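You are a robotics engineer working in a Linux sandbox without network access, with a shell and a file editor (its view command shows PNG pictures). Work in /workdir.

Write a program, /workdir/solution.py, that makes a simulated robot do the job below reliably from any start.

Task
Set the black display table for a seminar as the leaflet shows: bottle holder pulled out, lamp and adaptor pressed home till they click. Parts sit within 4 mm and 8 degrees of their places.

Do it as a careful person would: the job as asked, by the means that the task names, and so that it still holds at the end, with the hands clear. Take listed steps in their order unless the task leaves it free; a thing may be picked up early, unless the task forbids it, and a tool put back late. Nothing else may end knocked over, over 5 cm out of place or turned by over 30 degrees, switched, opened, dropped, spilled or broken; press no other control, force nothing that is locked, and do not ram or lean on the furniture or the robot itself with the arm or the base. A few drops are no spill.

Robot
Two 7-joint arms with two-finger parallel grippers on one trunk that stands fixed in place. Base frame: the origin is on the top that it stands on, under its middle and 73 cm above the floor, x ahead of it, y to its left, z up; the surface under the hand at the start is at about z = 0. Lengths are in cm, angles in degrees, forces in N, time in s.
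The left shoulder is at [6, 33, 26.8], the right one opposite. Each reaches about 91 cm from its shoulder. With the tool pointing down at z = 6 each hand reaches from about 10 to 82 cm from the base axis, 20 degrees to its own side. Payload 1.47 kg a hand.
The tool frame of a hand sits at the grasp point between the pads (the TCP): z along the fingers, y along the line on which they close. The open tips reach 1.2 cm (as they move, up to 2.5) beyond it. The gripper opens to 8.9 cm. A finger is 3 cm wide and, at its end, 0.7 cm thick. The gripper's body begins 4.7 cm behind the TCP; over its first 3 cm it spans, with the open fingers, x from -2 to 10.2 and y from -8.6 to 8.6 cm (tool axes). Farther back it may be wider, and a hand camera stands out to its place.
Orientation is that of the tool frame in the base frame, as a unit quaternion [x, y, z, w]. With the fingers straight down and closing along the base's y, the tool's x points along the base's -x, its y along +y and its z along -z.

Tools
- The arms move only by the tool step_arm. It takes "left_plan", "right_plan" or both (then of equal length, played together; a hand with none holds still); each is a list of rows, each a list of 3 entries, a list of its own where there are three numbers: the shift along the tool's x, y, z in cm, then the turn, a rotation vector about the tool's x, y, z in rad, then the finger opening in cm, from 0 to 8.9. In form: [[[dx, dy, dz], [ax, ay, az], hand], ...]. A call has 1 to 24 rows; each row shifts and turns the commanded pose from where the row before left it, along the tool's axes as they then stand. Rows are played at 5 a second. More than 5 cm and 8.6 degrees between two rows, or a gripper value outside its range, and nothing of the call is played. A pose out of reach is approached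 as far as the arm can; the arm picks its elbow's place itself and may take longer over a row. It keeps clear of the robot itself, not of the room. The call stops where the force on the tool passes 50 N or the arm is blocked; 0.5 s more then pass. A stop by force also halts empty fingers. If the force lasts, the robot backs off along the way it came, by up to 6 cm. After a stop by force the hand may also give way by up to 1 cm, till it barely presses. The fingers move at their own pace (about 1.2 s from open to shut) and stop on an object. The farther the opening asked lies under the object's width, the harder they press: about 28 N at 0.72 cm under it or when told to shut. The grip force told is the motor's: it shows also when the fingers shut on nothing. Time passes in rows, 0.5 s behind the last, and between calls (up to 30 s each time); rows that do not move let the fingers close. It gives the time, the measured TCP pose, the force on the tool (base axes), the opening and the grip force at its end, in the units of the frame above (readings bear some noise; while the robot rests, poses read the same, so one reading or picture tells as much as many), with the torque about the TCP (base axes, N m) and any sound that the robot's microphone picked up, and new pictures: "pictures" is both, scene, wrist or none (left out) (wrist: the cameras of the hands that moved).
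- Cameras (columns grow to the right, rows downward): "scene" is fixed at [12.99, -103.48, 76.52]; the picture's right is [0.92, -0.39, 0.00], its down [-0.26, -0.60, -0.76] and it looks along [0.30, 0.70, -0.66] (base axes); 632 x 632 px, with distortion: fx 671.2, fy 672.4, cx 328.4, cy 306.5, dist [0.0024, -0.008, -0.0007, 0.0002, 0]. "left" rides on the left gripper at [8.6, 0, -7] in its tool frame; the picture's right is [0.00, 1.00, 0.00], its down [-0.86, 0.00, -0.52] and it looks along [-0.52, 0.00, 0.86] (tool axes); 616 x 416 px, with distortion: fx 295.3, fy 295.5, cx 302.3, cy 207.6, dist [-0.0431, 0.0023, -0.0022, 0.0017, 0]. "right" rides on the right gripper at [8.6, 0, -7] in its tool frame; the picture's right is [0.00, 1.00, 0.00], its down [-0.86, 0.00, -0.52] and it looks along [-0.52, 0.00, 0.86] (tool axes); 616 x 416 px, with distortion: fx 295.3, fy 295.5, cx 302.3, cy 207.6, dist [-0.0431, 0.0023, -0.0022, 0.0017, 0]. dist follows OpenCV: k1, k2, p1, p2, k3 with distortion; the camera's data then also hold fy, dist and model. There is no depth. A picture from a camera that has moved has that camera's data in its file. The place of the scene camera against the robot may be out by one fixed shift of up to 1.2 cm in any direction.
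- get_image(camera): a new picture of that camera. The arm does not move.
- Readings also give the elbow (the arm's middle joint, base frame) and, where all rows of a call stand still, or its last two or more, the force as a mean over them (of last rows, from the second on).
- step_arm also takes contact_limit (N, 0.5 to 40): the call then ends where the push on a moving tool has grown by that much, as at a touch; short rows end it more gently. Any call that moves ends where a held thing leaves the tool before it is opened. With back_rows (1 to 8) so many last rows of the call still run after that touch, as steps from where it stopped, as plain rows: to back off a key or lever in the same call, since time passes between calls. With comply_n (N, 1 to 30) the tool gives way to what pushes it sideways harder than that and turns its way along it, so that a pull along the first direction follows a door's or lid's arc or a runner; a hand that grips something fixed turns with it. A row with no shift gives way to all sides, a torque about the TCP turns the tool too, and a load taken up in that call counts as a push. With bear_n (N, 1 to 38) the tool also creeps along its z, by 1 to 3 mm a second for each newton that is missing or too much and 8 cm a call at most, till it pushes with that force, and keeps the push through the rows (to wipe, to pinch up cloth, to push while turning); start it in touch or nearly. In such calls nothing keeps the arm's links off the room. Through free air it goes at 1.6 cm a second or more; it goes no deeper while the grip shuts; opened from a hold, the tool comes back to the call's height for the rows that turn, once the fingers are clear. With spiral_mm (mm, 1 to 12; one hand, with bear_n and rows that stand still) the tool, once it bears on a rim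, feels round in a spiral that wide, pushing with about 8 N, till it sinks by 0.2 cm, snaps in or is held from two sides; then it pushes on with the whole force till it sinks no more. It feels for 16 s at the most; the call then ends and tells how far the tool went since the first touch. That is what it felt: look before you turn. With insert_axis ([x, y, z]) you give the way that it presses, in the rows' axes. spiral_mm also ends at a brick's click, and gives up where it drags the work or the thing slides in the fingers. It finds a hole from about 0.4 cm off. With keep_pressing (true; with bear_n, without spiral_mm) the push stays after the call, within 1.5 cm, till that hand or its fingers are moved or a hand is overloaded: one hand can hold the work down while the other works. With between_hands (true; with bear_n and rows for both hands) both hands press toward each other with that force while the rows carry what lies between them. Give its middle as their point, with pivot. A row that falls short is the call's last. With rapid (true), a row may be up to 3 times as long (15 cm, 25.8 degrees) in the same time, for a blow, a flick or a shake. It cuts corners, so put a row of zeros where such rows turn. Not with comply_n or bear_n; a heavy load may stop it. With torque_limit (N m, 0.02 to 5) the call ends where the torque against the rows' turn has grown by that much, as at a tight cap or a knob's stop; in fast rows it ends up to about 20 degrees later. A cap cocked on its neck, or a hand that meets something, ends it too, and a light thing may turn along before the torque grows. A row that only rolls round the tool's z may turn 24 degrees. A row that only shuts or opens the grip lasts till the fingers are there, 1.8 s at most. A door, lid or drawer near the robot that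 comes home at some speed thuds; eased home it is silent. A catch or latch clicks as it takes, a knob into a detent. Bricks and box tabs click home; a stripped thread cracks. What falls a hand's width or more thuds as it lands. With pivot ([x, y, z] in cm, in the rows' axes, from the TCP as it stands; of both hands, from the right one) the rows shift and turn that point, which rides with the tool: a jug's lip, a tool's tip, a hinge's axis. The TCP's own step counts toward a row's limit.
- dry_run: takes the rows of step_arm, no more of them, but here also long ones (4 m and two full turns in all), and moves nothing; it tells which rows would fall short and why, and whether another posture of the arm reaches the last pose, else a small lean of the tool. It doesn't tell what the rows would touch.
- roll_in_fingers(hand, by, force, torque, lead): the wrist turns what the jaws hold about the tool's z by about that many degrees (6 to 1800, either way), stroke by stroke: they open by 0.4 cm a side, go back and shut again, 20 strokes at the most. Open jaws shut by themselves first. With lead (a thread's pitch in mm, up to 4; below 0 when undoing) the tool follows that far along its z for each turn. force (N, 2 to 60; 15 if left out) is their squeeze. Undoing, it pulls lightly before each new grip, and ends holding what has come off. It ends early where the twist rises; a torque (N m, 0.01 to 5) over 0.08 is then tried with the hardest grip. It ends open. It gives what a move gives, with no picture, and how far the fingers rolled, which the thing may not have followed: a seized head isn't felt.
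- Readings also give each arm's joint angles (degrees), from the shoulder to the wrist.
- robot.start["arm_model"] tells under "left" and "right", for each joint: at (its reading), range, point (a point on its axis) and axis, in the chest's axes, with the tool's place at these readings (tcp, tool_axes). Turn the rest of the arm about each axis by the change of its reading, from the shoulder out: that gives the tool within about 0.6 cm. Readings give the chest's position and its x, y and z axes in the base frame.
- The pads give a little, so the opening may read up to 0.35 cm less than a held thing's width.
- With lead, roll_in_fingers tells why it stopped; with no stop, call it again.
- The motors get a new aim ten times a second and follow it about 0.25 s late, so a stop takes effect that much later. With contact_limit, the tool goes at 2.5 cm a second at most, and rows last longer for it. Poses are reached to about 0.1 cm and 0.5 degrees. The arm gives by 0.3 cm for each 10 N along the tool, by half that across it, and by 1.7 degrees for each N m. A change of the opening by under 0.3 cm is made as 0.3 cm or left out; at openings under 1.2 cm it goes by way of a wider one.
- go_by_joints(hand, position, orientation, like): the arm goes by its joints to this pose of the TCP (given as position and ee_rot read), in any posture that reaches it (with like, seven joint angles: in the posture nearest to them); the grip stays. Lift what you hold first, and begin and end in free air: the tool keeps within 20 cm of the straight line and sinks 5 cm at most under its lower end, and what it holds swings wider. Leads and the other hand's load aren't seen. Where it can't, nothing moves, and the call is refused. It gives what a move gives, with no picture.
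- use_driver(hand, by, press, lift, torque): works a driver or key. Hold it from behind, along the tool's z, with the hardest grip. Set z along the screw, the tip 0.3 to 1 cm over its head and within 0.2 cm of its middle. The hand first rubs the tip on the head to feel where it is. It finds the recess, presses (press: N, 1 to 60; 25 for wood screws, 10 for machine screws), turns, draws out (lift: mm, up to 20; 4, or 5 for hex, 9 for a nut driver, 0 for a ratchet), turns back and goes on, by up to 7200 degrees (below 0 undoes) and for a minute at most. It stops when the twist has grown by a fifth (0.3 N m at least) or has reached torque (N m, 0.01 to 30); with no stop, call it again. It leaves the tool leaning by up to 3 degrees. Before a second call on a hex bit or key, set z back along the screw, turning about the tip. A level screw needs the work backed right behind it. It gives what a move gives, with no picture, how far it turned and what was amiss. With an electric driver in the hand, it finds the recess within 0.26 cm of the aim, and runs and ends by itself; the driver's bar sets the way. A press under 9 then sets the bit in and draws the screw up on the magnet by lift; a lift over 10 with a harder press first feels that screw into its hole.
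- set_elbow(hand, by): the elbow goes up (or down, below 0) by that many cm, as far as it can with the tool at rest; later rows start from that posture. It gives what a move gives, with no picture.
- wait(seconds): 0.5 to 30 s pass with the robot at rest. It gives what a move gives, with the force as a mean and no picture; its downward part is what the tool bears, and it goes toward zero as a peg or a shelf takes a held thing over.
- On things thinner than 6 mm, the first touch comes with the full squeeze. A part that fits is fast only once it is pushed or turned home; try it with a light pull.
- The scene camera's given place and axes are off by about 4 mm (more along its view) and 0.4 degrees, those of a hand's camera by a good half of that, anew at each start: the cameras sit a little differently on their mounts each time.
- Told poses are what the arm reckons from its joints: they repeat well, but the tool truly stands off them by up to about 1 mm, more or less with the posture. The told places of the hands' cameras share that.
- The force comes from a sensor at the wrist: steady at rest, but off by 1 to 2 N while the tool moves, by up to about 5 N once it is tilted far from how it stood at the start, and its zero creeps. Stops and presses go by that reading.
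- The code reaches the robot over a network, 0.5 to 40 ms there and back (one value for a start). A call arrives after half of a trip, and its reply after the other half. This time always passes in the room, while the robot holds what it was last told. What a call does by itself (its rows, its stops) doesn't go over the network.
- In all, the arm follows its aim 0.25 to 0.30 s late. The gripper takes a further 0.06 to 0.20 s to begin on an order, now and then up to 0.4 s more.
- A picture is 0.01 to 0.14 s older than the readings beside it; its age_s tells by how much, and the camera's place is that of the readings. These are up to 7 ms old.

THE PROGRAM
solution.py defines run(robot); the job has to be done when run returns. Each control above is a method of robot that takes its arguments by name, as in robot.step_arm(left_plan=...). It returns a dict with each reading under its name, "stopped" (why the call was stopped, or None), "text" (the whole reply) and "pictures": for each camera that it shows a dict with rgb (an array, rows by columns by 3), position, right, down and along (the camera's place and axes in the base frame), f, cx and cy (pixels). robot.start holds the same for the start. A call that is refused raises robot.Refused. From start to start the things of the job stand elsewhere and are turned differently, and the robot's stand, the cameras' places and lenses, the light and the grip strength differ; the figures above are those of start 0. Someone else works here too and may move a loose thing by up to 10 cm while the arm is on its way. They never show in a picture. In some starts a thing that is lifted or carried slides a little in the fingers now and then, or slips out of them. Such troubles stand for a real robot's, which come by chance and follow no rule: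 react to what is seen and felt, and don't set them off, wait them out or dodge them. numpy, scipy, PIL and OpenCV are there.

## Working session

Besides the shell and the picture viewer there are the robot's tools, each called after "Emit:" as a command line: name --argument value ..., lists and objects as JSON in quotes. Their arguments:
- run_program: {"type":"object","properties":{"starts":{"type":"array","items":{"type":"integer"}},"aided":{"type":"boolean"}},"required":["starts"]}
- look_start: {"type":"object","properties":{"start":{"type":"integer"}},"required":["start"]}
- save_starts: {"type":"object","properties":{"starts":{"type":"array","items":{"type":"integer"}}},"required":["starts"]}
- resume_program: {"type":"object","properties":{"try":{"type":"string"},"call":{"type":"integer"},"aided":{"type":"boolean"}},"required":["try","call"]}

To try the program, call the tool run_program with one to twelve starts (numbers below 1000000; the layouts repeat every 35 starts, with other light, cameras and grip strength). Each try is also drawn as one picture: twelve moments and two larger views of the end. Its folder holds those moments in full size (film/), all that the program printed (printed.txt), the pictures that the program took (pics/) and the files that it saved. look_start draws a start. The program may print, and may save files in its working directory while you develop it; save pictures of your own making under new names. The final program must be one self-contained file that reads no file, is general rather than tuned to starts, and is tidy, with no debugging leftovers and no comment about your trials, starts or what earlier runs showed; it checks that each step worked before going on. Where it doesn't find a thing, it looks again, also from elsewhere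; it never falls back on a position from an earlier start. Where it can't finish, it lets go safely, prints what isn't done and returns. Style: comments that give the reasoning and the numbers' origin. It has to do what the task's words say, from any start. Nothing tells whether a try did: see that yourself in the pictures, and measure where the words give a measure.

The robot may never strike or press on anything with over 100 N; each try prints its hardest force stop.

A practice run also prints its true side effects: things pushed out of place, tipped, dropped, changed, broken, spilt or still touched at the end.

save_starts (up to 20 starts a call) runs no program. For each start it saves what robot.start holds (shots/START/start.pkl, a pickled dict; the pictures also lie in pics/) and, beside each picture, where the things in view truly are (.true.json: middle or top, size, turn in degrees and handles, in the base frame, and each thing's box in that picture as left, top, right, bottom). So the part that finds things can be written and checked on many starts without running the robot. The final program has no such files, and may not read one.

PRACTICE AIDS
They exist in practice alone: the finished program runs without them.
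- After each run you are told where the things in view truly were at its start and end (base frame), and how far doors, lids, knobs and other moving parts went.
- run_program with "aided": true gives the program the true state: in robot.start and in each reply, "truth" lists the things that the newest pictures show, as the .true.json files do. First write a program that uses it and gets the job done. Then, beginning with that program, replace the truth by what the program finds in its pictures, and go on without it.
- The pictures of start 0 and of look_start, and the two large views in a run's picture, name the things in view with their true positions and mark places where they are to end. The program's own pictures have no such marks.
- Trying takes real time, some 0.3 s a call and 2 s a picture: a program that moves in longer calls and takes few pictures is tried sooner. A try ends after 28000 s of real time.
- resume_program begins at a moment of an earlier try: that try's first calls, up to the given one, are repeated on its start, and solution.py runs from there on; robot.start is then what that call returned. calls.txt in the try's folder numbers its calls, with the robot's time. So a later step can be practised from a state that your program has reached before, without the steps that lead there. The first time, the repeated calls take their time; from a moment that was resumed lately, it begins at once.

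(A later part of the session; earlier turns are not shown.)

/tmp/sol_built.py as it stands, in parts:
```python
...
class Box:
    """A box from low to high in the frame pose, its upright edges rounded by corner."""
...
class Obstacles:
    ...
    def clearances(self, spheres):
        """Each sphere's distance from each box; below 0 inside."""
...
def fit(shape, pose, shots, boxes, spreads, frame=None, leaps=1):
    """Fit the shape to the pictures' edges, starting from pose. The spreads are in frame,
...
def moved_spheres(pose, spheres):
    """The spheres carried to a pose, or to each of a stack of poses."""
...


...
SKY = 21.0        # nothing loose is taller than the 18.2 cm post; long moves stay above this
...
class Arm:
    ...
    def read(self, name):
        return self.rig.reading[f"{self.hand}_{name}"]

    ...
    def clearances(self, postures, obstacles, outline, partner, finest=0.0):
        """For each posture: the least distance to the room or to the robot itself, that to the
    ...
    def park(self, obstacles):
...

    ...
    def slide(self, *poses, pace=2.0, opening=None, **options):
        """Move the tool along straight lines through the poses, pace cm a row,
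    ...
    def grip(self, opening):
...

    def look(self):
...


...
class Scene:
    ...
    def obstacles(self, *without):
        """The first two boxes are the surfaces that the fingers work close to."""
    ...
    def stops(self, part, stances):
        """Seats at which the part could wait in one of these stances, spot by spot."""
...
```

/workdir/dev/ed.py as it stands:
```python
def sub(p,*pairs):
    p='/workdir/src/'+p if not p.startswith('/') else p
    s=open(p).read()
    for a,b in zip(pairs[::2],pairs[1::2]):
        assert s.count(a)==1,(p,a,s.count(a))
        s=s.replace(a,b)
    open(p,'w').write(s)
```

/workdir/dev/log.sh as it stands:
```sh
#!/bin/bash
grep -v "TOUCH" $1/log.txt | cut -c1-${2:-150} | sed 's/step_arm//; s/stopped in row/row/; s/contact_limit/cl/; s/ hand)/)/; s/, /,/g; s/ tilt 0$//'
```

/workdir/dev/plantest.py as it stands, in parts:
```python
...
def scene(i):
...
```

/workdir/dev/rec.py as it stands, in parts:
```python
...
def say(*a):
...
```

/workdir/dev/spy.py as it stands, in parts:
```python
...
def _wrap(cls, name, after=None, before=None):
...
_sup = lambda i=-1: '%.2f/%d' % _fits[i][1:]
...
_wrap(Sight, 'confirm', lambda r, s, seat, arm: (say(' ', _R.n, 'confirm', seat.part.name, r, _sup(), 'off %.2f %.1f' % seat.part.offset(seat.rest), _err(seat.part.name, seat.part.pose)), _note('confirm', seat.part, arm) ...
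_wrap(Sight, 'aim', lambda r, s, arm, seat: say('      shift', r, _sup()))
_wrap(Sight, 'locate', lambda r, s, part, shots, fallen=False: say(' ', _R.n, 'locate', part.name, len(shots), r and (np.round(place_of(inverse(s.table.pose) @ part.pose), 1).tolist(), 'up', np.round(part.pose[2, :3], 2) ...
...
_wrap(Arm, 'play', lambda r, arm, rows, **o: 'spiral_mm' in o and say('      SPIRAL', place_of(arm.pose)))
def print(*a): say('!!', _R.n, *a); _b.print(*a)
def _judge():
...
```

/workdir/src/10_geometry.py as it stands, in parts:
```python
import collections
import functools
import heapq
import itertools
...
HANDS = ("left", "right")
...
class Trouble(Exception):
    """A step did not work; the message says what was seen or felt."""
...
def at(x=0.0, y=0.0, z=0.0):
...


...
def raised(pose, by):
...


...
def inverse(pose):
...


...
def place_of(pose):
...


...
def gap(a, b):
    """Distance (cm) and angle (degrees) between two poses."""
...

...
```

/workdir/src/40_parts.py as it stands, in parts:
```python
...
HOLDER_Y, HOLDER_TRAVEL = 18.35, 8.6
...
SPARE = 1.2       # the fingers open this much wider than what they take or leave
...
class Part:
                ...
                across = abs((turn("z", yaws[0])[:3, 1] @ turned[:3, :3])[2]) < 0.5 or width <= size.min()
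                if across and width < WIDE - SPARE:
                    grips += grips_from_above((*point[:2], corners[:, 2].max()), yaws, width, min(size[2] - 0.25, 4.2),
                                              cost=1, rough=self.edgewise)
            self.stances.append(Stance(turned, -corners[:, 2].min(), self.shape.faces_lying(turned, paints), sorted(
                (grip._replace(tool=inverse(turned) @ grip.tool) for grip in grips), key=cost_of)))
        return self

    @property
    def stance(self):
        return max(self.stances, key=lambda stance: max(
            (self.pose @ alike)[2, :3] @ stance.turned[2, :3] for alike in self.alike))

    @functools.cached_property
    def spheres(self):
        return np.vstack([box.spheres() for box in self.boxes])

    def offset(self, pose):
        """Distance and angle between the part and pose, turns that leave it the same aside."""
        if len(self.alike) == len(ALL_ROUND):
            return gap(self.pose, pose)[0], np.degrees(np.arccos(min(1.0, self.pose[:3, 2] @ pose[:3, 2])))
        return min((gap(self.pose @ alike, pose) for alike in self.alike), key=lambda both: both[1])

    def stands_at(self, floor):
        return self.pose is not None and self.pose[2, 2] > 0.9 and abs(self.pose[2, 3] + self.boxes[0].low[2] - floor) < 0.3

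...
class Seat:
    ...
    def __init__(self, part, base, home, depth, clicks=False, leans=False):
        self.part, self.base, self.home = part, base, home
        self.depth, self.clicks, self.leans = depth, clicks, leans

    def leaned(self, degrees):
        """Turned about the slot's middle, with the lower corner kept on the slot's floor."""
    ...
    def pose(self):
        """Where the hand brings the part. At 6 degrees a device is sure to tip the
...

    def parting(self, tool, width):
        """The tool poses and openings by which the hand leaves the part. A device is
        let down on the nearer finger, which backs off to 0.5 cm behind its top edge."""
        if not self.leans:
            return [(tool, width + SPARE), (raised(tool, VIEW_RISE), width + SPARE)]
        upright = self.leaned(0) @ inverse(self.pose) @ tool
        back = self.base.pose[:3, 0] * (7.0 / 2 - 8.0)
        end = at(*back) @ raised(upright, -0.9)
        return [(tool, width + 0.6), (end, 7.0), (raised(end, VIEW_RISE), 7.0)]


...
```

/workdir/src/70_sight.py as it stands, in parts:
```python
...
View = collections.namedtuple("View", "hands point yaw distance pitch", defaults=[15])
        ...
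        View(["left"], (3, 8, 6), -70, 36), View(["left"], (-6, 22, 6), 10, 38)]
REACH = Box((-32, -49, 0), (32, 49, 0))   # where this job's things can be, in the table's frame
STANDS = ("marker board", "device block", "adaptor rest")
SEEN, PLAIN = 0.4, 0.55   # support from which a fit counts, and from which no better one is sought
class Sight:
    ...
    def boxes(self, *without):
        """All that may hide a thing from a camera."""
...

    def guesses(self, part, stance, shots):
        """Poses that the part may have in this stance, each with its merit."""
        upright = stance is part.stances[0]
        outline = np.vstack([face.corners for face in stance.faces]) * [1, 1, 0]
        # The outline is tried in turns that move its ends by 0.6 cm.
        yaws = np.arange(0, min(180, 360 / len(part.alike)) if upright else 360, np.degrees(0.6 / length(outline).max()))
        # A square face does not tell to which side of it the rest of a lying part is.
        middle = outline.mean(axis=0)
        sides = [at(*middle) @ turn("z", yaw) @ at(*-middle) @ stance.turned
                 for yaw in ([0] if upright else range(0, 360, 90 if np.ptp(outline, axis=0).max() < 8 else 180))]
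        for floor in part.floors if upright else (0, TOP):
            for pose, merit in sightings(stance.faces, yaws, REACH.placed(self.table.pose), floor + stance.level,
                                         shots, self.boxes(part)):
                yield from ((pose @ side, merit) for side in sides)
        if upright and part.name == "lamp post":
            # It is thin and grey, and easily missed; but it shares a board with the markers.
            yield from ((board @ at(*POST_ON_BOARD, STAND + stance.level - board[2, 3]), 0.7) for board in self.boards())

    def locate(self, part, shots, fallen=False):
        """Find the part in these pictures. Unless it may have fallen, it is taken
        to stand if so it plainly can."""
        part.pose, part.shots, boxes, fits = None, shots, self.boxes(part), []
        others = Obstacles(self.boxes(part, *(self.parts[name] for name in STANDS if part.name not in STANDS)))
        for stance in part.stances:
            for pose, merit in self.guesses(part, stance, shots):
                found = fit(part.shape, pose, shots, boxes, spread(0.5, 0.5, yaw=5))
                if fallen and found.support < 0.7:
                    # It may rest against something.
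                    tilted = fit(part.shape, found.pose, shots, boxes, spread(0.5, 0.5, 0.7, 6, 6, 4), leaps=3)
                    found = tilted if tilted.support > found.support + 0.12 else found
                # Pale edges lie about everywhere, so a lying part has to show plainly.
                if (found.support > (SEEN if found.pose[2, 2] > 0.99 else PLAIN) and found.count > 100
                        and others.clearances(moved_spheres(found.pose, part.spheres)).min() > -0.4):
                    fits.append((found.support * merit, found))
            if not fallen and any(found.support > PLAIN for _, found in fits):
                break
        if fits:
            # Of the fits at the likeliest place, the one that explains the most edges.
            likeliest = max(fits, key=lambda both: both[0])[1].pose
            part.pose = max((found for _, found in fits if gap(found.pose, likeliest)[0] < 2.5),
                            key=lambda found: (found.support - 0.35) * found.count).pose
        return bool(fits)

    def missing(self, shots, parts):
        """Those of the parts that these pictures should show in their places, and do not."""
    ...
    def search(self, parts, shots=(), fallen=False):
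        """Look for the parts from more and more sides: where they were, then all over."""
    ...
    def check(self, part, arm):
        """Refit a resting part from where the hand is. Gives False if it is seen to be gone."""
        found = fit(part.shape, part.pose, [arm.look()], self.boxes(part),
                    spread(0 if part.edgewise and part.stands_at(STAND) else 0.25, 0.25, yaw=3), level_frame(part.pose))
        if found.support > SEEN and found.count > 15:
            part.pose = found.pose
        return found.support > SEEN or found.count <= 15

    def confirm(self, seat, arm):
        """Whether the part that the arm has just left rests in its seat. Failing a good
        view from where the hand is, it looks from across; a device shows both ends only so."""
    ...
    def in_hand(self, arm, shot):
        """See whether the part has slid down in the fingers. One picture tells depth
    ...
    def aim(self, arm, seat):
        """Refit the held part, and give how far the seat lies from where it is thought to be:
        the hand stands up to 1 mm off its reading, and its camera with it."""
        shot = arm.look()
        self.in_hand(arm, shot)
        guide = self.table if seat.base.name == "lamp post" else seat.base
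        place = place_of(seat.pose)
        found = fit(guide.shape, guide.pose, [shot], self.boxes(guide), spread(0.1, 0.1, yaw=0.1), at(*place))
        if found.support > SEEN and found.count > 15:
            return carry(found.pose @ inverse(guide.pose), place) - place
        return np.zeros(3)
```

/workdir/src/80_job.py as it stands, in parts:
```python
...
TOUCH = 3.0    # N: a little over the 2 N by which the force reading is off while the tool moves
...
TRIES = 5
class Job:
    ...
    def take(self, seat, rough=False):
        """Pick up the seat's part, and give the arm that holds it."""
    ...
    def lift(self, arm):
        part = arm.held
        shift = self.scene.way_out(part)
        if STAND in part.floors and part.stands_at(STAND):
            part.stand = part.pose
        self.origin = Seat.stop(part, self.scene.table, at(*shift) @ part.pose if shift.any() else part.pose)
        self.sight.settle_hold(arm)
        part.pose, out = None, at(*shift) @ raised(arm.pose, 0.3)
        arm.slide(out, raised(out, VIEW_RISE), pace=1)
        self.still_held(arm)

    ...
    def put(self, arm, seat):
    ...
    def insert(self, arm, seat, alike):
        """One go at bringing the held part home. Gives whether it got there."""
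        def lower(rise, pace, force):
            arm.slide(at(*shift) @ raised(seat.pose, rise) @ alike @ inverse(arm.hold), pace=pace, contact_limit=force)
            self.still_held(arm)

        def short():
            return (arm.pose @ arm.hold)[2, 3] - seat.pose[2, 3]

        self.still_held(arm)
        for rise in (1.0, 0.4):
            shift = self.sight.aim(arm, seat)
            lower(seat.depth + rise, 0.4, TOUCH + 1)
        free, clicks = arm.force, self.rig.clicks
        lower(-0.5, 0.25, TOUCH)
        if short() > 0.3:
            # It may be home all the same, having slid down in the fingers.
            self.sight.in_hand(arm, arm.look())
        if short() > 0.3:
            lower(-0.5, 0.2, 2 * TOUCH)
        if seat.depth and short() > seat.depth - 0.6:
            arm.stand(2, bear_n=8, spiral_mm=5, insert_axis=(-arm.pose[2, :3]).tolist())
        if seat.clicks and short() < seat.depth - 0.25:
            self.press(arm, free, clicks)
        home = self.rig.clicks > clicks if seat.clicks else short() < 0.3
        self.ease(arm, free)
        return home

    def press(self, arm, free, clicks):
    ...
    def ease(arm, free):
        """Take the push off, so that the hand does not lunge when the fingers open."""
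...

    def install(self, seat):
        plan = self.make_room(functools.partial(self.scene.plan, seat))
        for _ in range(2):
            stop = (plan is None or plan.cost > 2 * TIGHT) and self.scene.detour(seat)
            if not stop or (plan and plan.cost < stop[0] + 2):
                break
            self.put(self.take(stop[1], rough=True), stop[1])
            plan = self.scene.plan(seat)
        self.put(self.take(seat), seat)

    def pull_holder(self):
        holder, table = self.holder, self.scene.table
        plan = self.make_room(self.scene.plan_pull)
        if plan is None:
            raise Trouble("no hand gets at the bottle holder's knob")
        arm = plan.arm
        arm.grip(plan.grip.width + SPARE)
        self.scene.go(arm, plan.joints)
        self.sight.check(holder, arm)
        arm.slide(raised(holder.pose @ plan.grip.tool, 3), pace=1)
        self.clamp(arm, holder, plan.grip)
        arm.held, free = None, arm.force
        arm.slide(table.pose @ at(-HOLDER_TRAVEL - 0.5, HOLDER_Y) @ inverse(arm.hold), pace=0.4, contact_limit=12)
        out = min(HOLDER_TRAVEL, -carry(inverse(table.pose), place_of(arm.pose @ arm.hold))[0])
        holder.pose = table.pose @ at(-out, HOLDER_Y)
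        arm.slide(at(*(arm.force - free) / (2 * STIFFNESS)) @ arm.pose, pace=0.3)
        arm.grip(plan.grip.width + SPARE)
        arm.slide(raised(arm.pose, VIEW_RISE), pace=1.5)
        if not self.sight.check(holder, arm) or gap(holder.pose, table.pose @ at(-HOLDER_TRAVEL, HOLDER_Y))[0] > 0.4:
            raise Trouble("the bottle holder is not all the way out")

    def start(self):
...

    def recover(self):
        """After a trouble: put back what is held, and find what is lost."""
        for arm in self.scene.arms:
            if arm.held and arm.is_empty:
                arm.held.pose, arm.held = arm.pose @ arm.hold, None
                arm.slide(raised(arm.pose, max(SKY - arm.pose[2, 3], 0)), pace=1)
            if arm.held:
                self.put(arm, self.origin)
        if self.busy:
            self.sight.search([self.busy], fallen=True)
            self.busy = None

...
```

```bash
cd /workdir/dev && python3 - <<'E'
from ed import sub
sub('40_parts.py',
'''        self.depth, self.clicks, self.leans = depth, clicks, leans
''','''        self.depth, self.clicks, self.leans = depth, clicks, leans
        self.clicked = False
''',
'''    def parting(self''','''    @property
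    def filled(self):
        """A device can sit anywhere along its slot, so the task's 4 mm are checked with
        0.5 mm to spare. Any other part is held to its place by its hole, or far from it."""
        if self.part.pose is None or self.base.pose is None or (self.clicks and not self.clicked):
            return False
        distance, angle = self.part.offset(self.rest)
        return distance < (0.35 if self.leans else 0.7) and angle < 8

    def parting(self''')
sub('70_sight.py',
'''        if upright and part.name == "lamp post":
''','''        if upright and fallen and (seat := self.scene.seats[part.name]).base.pose is not None:
            yield seat.rest, 0.7
        if upright and part.name == "lamp post":
''',
"def guesses(self, part, stance, shots):","def guesses(self, part, stance, shots, fallen):",
"self.guesses(part, stance, shots):","self.guesses(part, stance, shots, fallen):",
'''                if (found.support > (SEEN if found.pose[2, 2] > 0.99 else PLAIN) and found.count > 100
                        and others.clearances(moved_spheres(found.pose, part.spheres)).min() > -0.4):
                    fits.append((found.support * merit, found))
''','''                shows = found.support > (SEEN if found.pose[2, 2] > 0.99 else PLAIN) and found.count > 100
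                # Only in its own seat can it be sunk into another thing.
                seated = fallen and self.scene.seats[part.name].is_near(found.pose)
                if shows and (seated or others.clearances(moved_spheres(found.pose, part.spheres)).min() > -0.4):
                    fits.append((found.support * merit, found))
''',
'''            if found.support > SEEN and found.count > 15:
                part.pose = found.pose
                return True
        return False

''','''            if found.support > SEEN and found.count > 15:
                part.pose = at(*-self.drift(seat, shots)) @ found.pose
                return True
        return False

''',
'''        """Refit the held part, and give how far the seat lies from where it is thought to be:
        the hand stands up to 1 mm off its reading, and its camera with it."""
        shot = arm.look()
        self.in_hand(arm, shot)
        guide''','''        """Refit the held part, and give the shift to be added to its way into the seat."""
        shot = arm.look()
        self.in_hand(arm, shot)
        return self.drift(seat, [shot])

    def drift(self, seat, shots):
        """How far the seat lies in these pictures from where it is thought to be:
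        the hand stands up to 1 mm off its reading, and its camera with it."""
        guide''',
"found = fit(guide.shape, guide.pose, [shot], self.boxes(guide)","found = fit(guide.shape, guide.pose, shots, self.boxes(guide)",
'''REACH = Box(''','''OVERVIEW = [View(HANDS, (5, -14, 9), 0, 36), View(HANDS, (3, 10, 9), 0, 36), View(HANDS, (5, -6, 9), 180, 38)]
REACH = Box(''')
sub('40_parts.py','''    @property
    def filled(self):''','''    def is_near(self, pose):
        return self.base.pose is not None and gap(pose, self.rest)[0] < 2.5

    @property
    def filled(self):''')
s=open('/workdir/src/80_job.py').read()
a=s.index("    def recover(self):")
s=s[:a]+'''    def inspect(self):
        """Look the table over, and find whatever is no longer in its place."""
        shots = self.sight.take(OVERVIEW, self.scene.table.pose)
        self.sight.search(self.sight.missing(shots, self.scene.loose), shots, fallen=True)

    # -- When something goes wrong ------------------------------------------

    def let_go(self, arm):
        """Free the hand: the part goes back to where it was taken, else to a free place."""
        part = arm.held
        for stop in itertools.islice(itertools.chain([self.origin], *self.scene.stops(part, part.stances[:1])), 12):
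            if arm.held and not arm.is_empty:
                with contextlib.suppress(Trouble):
                    self.put(arm, stop)
        if arm.held:
            if not arm.is_empty:
                arm.slide(raised(arm.pose, -arm.pose[2, 3]), pace=0.4, contact_limit=TOUCH)
                arm.grip(arm.width + SPARE)
            part.pose, arm.held = arm.pose @ arm.hold, None
            arm.slide(raised(arm.pose, max(SKY - arm.pose[2, 3], 0)), pace=1)

    def attempt(self, step):
        """Try a step again and again. Gives whether it worked."""
        for _ in range(TRIES):
            try:
                if self.busy:
                    self.sight.search([self.busy], fallen=True)
                    self.busy = None
                step()
                return True
            except Trouble as trouble:
                print(f"Trouble: {trouble}")
            for arm in self.scene.arms:
                if arm.held:
                    with contextlib.suppress(Trouble):
                        self.let_go(arm)
        return False

    def to_do(self):
        """The steps that are not done, in the leaflet's order, by name."""
        steps = {}
        for name, seat in self.scene.seats.items():
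            if seat.base is self.holder and not self.holder_is_out:
                steps["pull the bottle holder out"] = self.pull_holder
            if not seat.filled:
                steps[f"put the {name} in its place"] = functools.partial(self.install, seat)
        return steps

    def run(self):
        going = self.attempt(self.start)
        # Twice as many rounds as the job has steps leave room to do some over.
        for _ in range(2 * len(self.to_do())):
            if going and self.to_do():
                going = self.attempt(next(iter(self.to_do().values()))) and (self.to_do() or self.attempt(self.inspect))
        for arm in self.scene.arms:
            with contextlib.suppress(Trouble):
                arm.park(self.scene.obstacles())
        for name in self.to_do():
            print(f"Not done: {name}")


def run(robot):
    Job(robot).run()
'''
open('/workdir/src/80_job.py','w').write(s)
sub('80_job.py',
'''        if not self.sight.check(holder, arm) or gap(holder.pose, table.pose @ at(-HOLDER_TRAVEL, HOLDER_Y))[0] > 0.4:
            raise Trouble("the bottle holder is not all the way out")
''','''        if not (self.sight.check(holder, arm) and self.holder_is_out):
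            raise Trouble("the bottle holder is not all the way out")

    @property
    def holder_is_out(self):
        return (self.holder.pose is not None
                and place_of(inverse(self.scene.table.pose) @ self.holder.pose)[0] < 0.4 - HOLDER_TRAVEL)
''',
'''    def install(self, seat):
''','''    def install(self, seat):
        if seat.filled:
            # It may have slipped out of the fingers straight into its place.
            return
''',
'''        home = self.rig.clicks > clicks if seat.clicks else short() < 0.3
        self.ease(arm, free)
        return home
''','''        seat.clicked = self.rig.clicks > clicks
        home = seat.clicked if seat.clicks else short() < 0.3
        self.ease(arm, free)
        return home
''',
'''        part.pose, out = None, at(*shift) @ raised(arm.pose, 0.3)
''','''        part.pose, self.scene.seats[part.name].clicked = None, False
        out = at(*shift) @ raised(arm.pose, 0.3)
''')
sub('10_geometry.py',"import functools\n","import contextlib\nimport functools\n")
sub('/workdir/dev/spy.py',"say('      shift', r, _sup())","say('      shift', r, _sup())")
s=open('/workdir/dev/spy.py').read()
s=s.replace("def print(*a)","_wrap(Sight, 'missing', lambda r, s, shots, parts: r and say('  MISSING', [p.name for p in r]))\n_wrap(Job, 'let_go', None, lambda s, arm: say('  LETGO', arm.held.name, arm.is_empty, place_of(arm.pose)))\n_wrap(Scene, 'detour', lambda r, s, seat: say('  detour', seat.part.name, r and (round(r[0], 1), np.round(place_of(r[1].pose), 1).tolist())))\ndef print(*a)")
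open('/workdir/dev/spy.py','w').write(s)
open('/workdir/dev/sum.sh','w').write('''#!/bin/bash
# short digest of runs
for d in "$@"; do echo "## $(basename $d) $(grep END $d/log.txt)"
grep -E "^!!|LETGO|MISSING|detour|REFUSED|Error|SPIRAL|insert False|confirm.*False|check.*False|heard: .*thud|force stop|locate.*tilt [1-9]|^== " $d/log.txt | sed -E 's/^== ([a-z ]+) [0-9]+ .*/=\\1/; s/ +SPIRAL.*/sp/; s/; the commanded pose.*//; s/ +REFUSED.*/REF/; s/the (left|right) arm did not arrive: stopped \\((left|right) hand\\): //; s/, /,/g' | cut -c1-130 | awk '/^=|^sp|^REF/{printf "%s ",$0; next}{printf "\\n   %s\\n",$0}' | grep -v "^$"; echo
grep -E "^ +[0-9]+ hand" $d/log.txt | sed -E 's/^ +([0-9]+) .*moved \\[([^]]*)\\] ang ([0-9.]+) err \\[([^]]*)\\].*/\\1,\\2,\\3,\\4/' | awk -F, '{if ($4*$4>0.05||$6*$6+$7*$7+$8*$8>0.07) printf "(#%s dz%s a%s e%s%s%s) ", $1,$4,$5,$6,$7,$8}'
grep JUDGE $d/log.txt | sed -E 's/ y-?[0-9]+ t[0-3];/;/g' | cut -c1-260; done | grep -v "^$"
''')
E
cd .. && python3 dev/build.py rec.py spy.py && python3 -c "import solution"
```

```text
(no output)
```

Emit:
run_program --starts '[102,88,71,80,81]' --aided true

```text
start 102: the program ran to its end; ended at 1560 s after 855 calls; force stops 0; side effects: none; picture: runs/017_start102/film.png
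truly, at the start (base frame, cm): display tablet middle [32.0, -62.6, 8.1], turned 9.0 degrees; phone middle [32.7, -67.3, 8.2], turned 9.0 degrees; board marker middle [43.6, 5.6, 7.1], turned -105.0 degrees; board marker middle [42.0, -0.2, 7.1], turned -105.0 degrees; pen block middle [25.3, -51.2, 2.2], turned 78.0 degrees; lamp post middle [50.8, -2.8, 9.7], turned -105.0 degrees; lamp head middle [11.0, -52.3, 1.0], turned 122.0 degrees; mains adaptor middle [24.7, -24.5, 1.5], turned -148.0 degrees; grey castor wheel middle [18.3, -81.8, 0.9], turned -90.0 degrees; grey castor wheel middle [18.3, -90.2, 0.9], turned -90.0 degrees; display table bottle holder middle [35.5, -13.6, 5.0], slid to 0.0 (shut 0.0, open 8.6); marker board middle [47.3, 1.3, 1.8], turned -105.0 degrees; castor stem middle [18.3, -97.5, 2.8], turned -90.0 degrees; device block middle [32.4, -65.0, 1.5], turned -81.0 degrees; castor body middle [32.4, -87.3, 2.8], turned -90.0 degrees; leaflet middle [56.8, -32.3, 20.0], turned -89.0 degrees
truly, at the end (base frame, cm): small bottle middle [25.5, -13.5, 9.5], turned 10.0 degrees; display tablet middle [28.9, -33.6, 11.2], turned 90.0 degrees; phone middle [32.8, -67.2, 8.2], turned -172.0 degrees; board marker middle [39.6, -23.5, 11.4], turned -22.0 degrees; board marker middle [39.5, -26.9, 11.4], turned -14.0 degrees; pen block middle [39.6, -25.1, 6.9], turned 90.0 degrees; lamp post middle [39.6, -54.3, 12.7], turned 0.0 degrees; lamp head middle [39.5, -48.7, 20.8], turned -89.0 degrees; mains adaptor middle [40.1, -42.2, 8.3], turned 90.0 degrees
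truly, parts that move: display table bottle holder slides from 0 (shut) to 86 (open) mm: 0 at the start, 0 to 86 on the way, 86 at the end
Trouble: the phone did not go home
Trouble: the phone is not to be seen
Trouble: no hand gets at the phone
Trouble: the phone is not to be seen
Trouble: the phone is not to be seen
Not done: put the phone in its place

start 88: the program ran to its end; ended at 857 s after 481 calls; force stops 0; side effects: none; picture: runs/017_start88/film.png
truly, at the start (base frame, cm): small bottle middle [9.9, 3.0, 8.3], turned -22.0 degrees; display tablet middle [32.2, -54.8, 8.1], turned -7.0 degrees; phone middle [31.7, -59.5, 8.2], turned -7.0 degrees; board marker middle [39.7, 22.9, 7.1], turned -101.0 degrees; board marker middle [38.6, 17.0, 7.1], turned -101.0 degrees; pen block middle [19.2, -36.1, 2.2], turned 124.0 degrees; lamp post middle [47.6, 15.1, 9.7], turned -101.0 degrees; lamp head middle [18.1, -47.8, 1.0], turned 3.0 degrees; mains adaptor middle [11.9, -8.2, 3.0], turned 71.0 degrees; display table bottle holder middle [35.5, -3.6, 5.0], slid to 0.0 (shut 0.0, open 8.6); leaflet middle [55.7, -19.1, 20.0], turned -84.0 degrees; marker board middle [43.7, 18.9, 1.8], turned -101.0 degrees; adaptor rest middle [23.9, -27.6, 1.3], turned -90.0 degrees; model table middle [27.2, 28.5, 2.7], turned -90.0 degrees; model table rest middle [27.4, 33.2, 1.4], turned -90.0 degrees; device block middle [31.9, -57.2, 1.5], turned -97.0 degrees
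truly, at the end (base frame, cm): small bottle middle [9.9, 3.0, 8.3], turned -22.0 degrees; display tablet middle [32.2, -54.8, 8.1], turned -7.0 degrees; board marker middle [39.6, -13.3, 11.4], turned 170.0 degrees; board marker middle [39.6, -16.7, 11.4], turned 0.0 degrees; pen block middle [39.6, -15.0, 6.9], turned 90.0 degrees; lamp post middle [39.6, -44.3, 12.7], turned 0.0 degrees; lamp head middle [14.0, 21.0, 1.0], turned 179.0 degrees; mains adaptor middle [40.1, -32.2, 8.3], turned -90.0 degrees
truly, parts that move: display table bottle holder slides from 0 (shut) to 86 (open) mm: 0 at the start, 0 to 0 on the way, 0 at the end
Trouble: the right hand fell short of its aim
Trouble: the right hand fell short of its aim
Trouble: the right hand fell short of its aim
Trouble: the right hand fell short of its aim
Trouble: the right hand fell short of its aim
Not done: put the lamp head in its place
Not done: pull the bottle holder out
Not done: put the bottle in its place
Not done: put the tablet in its place
Not done: put the phone in its place

start 71: the program ran to its end; ended at 283 s after 136 calls; force stops 0; side effects: none; picture: runs/017_start71/film.png
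truly, at the start (base frame, cm): small bottle middle [19.5, -12.0, 8.3], turned 79.0 degrees; display tablet middle [40.5, -55.2, 8.1], turned -7.0 degrees; phone middle [39.9, -59.9, 8.2], turned -7.0 degrees; board marker middle [47.5, 18.1, 7.1], turned -127.0 degrees; board marker middle [44.0, 13.3, 7.1], turned -127.0 degrees; pen block middle [19.0, -20.3, 2.2], turned -170.0 degrees; lamp post middle [51.2, 7.6, 9.7], turned -127.0 degrees; lamp head middle [22.0, -42.4, 1.0], turned -150.0 degrees; mains adaptor middle [17.1, -31.3, 3.0], turned -43.0 degrees; leaflet middle [58.0, -25.9, 20.0], turned -90.0 degrees; display table bottle holder middle [35.5, -3.6, 5.0], slid to 0.0 (shut 0.0, open 8.6); marker board middle [49.4, 12.7, 1.8], turned -127.0 degrees; adaptor rest middle [23.9, -27.6, 1.3], turned -90.0 degrees; device block middle [40.2, -57.6, 1.5], turned -97.0 degrees
truly, at the end (base frame, cm): small bottle middle [19.5, -12.0, 8.3], turned 79.0 degrees; display tablet middle [40.5, -55.2, 8.1], turned -7.0 degrees; phone middle [39.9, -59.9, 8.2], turned -7.0 degrees; board marker middle [47.5, 18.1, 7.1], turned -127.0 degrees; board marker middle [44.0, 13.3, 7.1], turned -127.0 degrees; pen block middle [19.0, -20.3, 2.2], turned -170.0 degrees; lamp post middle [51.2, 7.6, 9.7], turned -127.0 degrees; lamp head middle [22.0, -42.4, 1.0], turned -150.0 degrees; mains adaptor middle [17.1, -31.3, 3.0], turned -43.0 degrees
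truly, parts that move: display table bottle holder slides from 0 (shut) to 86 (open) mm: 0 at the start, 0 to 0 on the way, 0 at the end
Trouble: the left hand fell short of its aim
Trouble: the left hand fell short of its aim
Trouble: the left hand fell short of its aim
Trouble: the left hand fell short of its aim
Trouble: the left hand fell short of its aim
Not done: put the pen block in its place
Not done: put the first marker in its place
Not done: put the second marker in its place
Not done: put the adaptor in its place
Not done: put the lamp post in its place
Not done: put the lamp head in its place
Not done: pull the bottle holder out
Not done: put the bottle in its place
Not done: put the tablet in its place
Not done: put the phone in its place

start 80: the program ran to its end; ended at 910 s after 586 calls; force stops 0; side effects: none; picture: runs/017_start80/film.png
truly, at the start (base frame, cm): small bottle middle [25.2, 35.0, 8.3], turned -2.0 degrees; display tablet middle [34.9, -30.7, 8.1], turned -7.0 degrees; phone middle [34.3, -35.4, 8.2], turned -7.0 degrees; board marker middle [32.2, 34.3, 7.1], turned -90.0 degrees; board marker middle [32.2, 28.3, 7.1], turned -90.0 degrees; pen block middle [9.9, 12.5, 2.2], turned -6.0 degrees; lamp post middle [41.4, 28.1, 9.7], turned -90.0 degrees; mains adaptor middle [26.5, 19.2, 3.0], turned -56.0 degrees; leaflet middle [55.7, 0.4, 20.0], turned -84.0 degrees; marker board middle [36.9, 31.1, 1.8], turned -90.0 degrees; model table middle [27.2, 48.4, 2.7], turned -90.0 degrees; display table bottle holder middle [35.5, 16.4, 5.0], slid to 0.0 (shut 0.0, open 8.6); model star base middle [44.2, 56.9, 2.2], turned -90.0 degrees; model table rest middle [27.4, 53.1, 1.4], turned -90.0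 degrees; model bottle middle [31.8, 61.4, 3.5], turned -90.0 degrees; model tablet middle [27.6, 61.4, 3.0], turned -90.0 degrees
truly, at the end (base frame, cm): display tablet middle [28.9, -3.2, 11.3], turned 90.0 degrees; phone middle [29.0, -20.0, 11.5], turned 90.0 degrees; pen block middle [39.6, 4.9, 6.9], turned -90.0 degrees; lamp post middle [39.6, -24.3, 12.7], turned 0.0 degrees; lamp head middle [39.7, -18.7, 21.0], turned -91.0 degrees; mains adaptor middle [40.1, -12.0, 8.3], turned -90.0 degrees
truly, parts that move: display table bottle holder slides from 0 (shut) to 86 (open) mm: 0 at the start, 0 to 86 on the way, 86 at the end
Trouble: the left hand fell short of its aim
Trouble: the fingers met something at the phone
Trouble: the fingers met something at the phone
Trouble: the fingers met something at the phone
Trouble: the fingers met something at the phone
Trouble: the fingers met something at the phone

start 81: the program ran to its end; ended at 962 s after 592 calls; force stops 0; side effects: none; picture: runs/017_start81/film.png
truly, at the start (base frame, cm): small bottle middle [19.8, 30.0, 8.3], turned -13.0 degrees; display tablet middle [39.7, -31.3, 8.1], turned -1.0 degrees; phone middle [39.7, -36.1, 8.2], turned -1.0 degrees; board marker middle [43.5, 42.1, 7.1], turned -122.0 degrees; board marker middle [40.3, 37.0, 7.1], turned -122.0 degrees; pen block middle [24.7, -33.4, 2.2], turned -95.0 degrees; lamp post middle [48.0, 31.9, 9.7], turned -122.0 degrees; lamp head middle [26.6, -21.2, 1.0], turned -104.0 degrees; mains adaptor middle [15.6, -18.6, 3.0], turned -114.0 degrees; leaflet middle [56.5, -4.6, 20.0], turned -92.0 degrees; display table bottle holder middle [35.5, 16.4, 5.0], slid to 0.0 (shut 0.0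, open 8.6); adaptor rest middle [23.9, -7.6, 1.3], turned -90.0 degrees; marker board middle [45.7, 36.9, 1.8], turned -122.0 degrees; model table middle [27.1, 48.5, 2.7], turned -90.0 degrees; device block middle [39.7, -33.8, 1.5], turned -91.0 degrees; model table rest middle [27.4, 53.2, 1.4], turned -90.0 degrees
truly, at the end (base frame, cm): small bottle middle [25.5, 16.4, 9.5], turned -19.0 degrees; display tablet middle [28.9, -3.4, 11.2], turned 90.0 degrees; phone middle [29.1, -20.5, 11.5], turned 90.0 degrees; board marker middle [39.6, 6.7, 11.4], turned 86.0 degrees; board marker middle [39.5, 3.4, 11.4], turned -32.0 degrees; pen block middle [39.6, 5.0, 6.9], turned -90.0 degrees; lamp post middle [39.6, -24.3, 12.7], turned 0.0 degrees; lamp head middle [39.6, -18.7, 20.9], turned -90.0 degrees; mains adaptor middle [40.1, -12.2, 8.3], turned -90.0 degrees
truly, parts that move: display table bottle holder slides from 0 (shut) to 86 (open) mm: 0 at the start, 0 to 86 on the way, 86 at the end
Trouble: the left hand fell short of its aim
Trouble: the left hand fell short of its aim
```

```bash
cd /workdir && ls && wc -l src/* && cat dev/sum.sh && ls runs | tail -20
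```

```text
dev
pics
runs
shots
solution.py
src
start0
v
   105 src/10_geometry.py
   176 src/20_shapes.py
   173 src/30_camera.py
   154 src/35_fitting.py
   302 src/40_parts.py
   155 src/50_arm.py
   267 src/55_motion.py
   167 src/60_planning.py
   261 src/70_sight.py
   278 src/80_job.py
  2038 total
#!/bin/bash
# short digest of runs
for d in "$@"; do echo "## $(basename $d) $(grep END $d/log.txt)"
grep -E "^!!|LETGO|MISSING|detour|REFUSED|Error|SPIRAL|insert False|confirm.*False|check.*False|heard: .*thud|force stop|locate.*tilt [1-9]|^== " $d/log.txt | sed -E 's/^== ([a-z ]+) [0-9]+ .*/=\1/; s/ +SPIRAL.*/sp/; s/; the commanded pose.*//; s/ +REFUSED.*/REF/; s/the (left|right) arm did not arrive: stopped \((left|right) hand\): //; s/, /,/g' | cut -c1-130 | awk '/^=|^sp|^REF/{printf "%s ",$0; next}{printf "\n   %s\n",$0}' | grep -v "^$"; echo
grep -E "^ +[0-9]+ hand" $d/log.txt | sed -E 's/^ +([0-9]+) .*moved \[([^]]*)\] ang ([0-9.]+) err \[([^]]*)\].*/\1,\2,\3,\4/' | awk -F, '{if ($4*$4>0.05||$6*$6+$7*$7+$8*$8>0.07) printf "(#%s dz%s a%s e%s%s%s) ", $1,$4,$5,$6,$7,$8}'
grep JUDGE $d/log.txt | sed -E 's/ y-?[0-9]+ t[0-3];/;/g' | cut -c1-260; done | grep -v "^$"
011_start43
012_start43
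013_start38
013_start43
014_start39
014_start43
015_start47
015_start61
015_start67
016_start102
016_start71
016_start80
016_start81
016_start82
016_start88
017_start102
017_start71
017_start80
017_start81
017_start88
```

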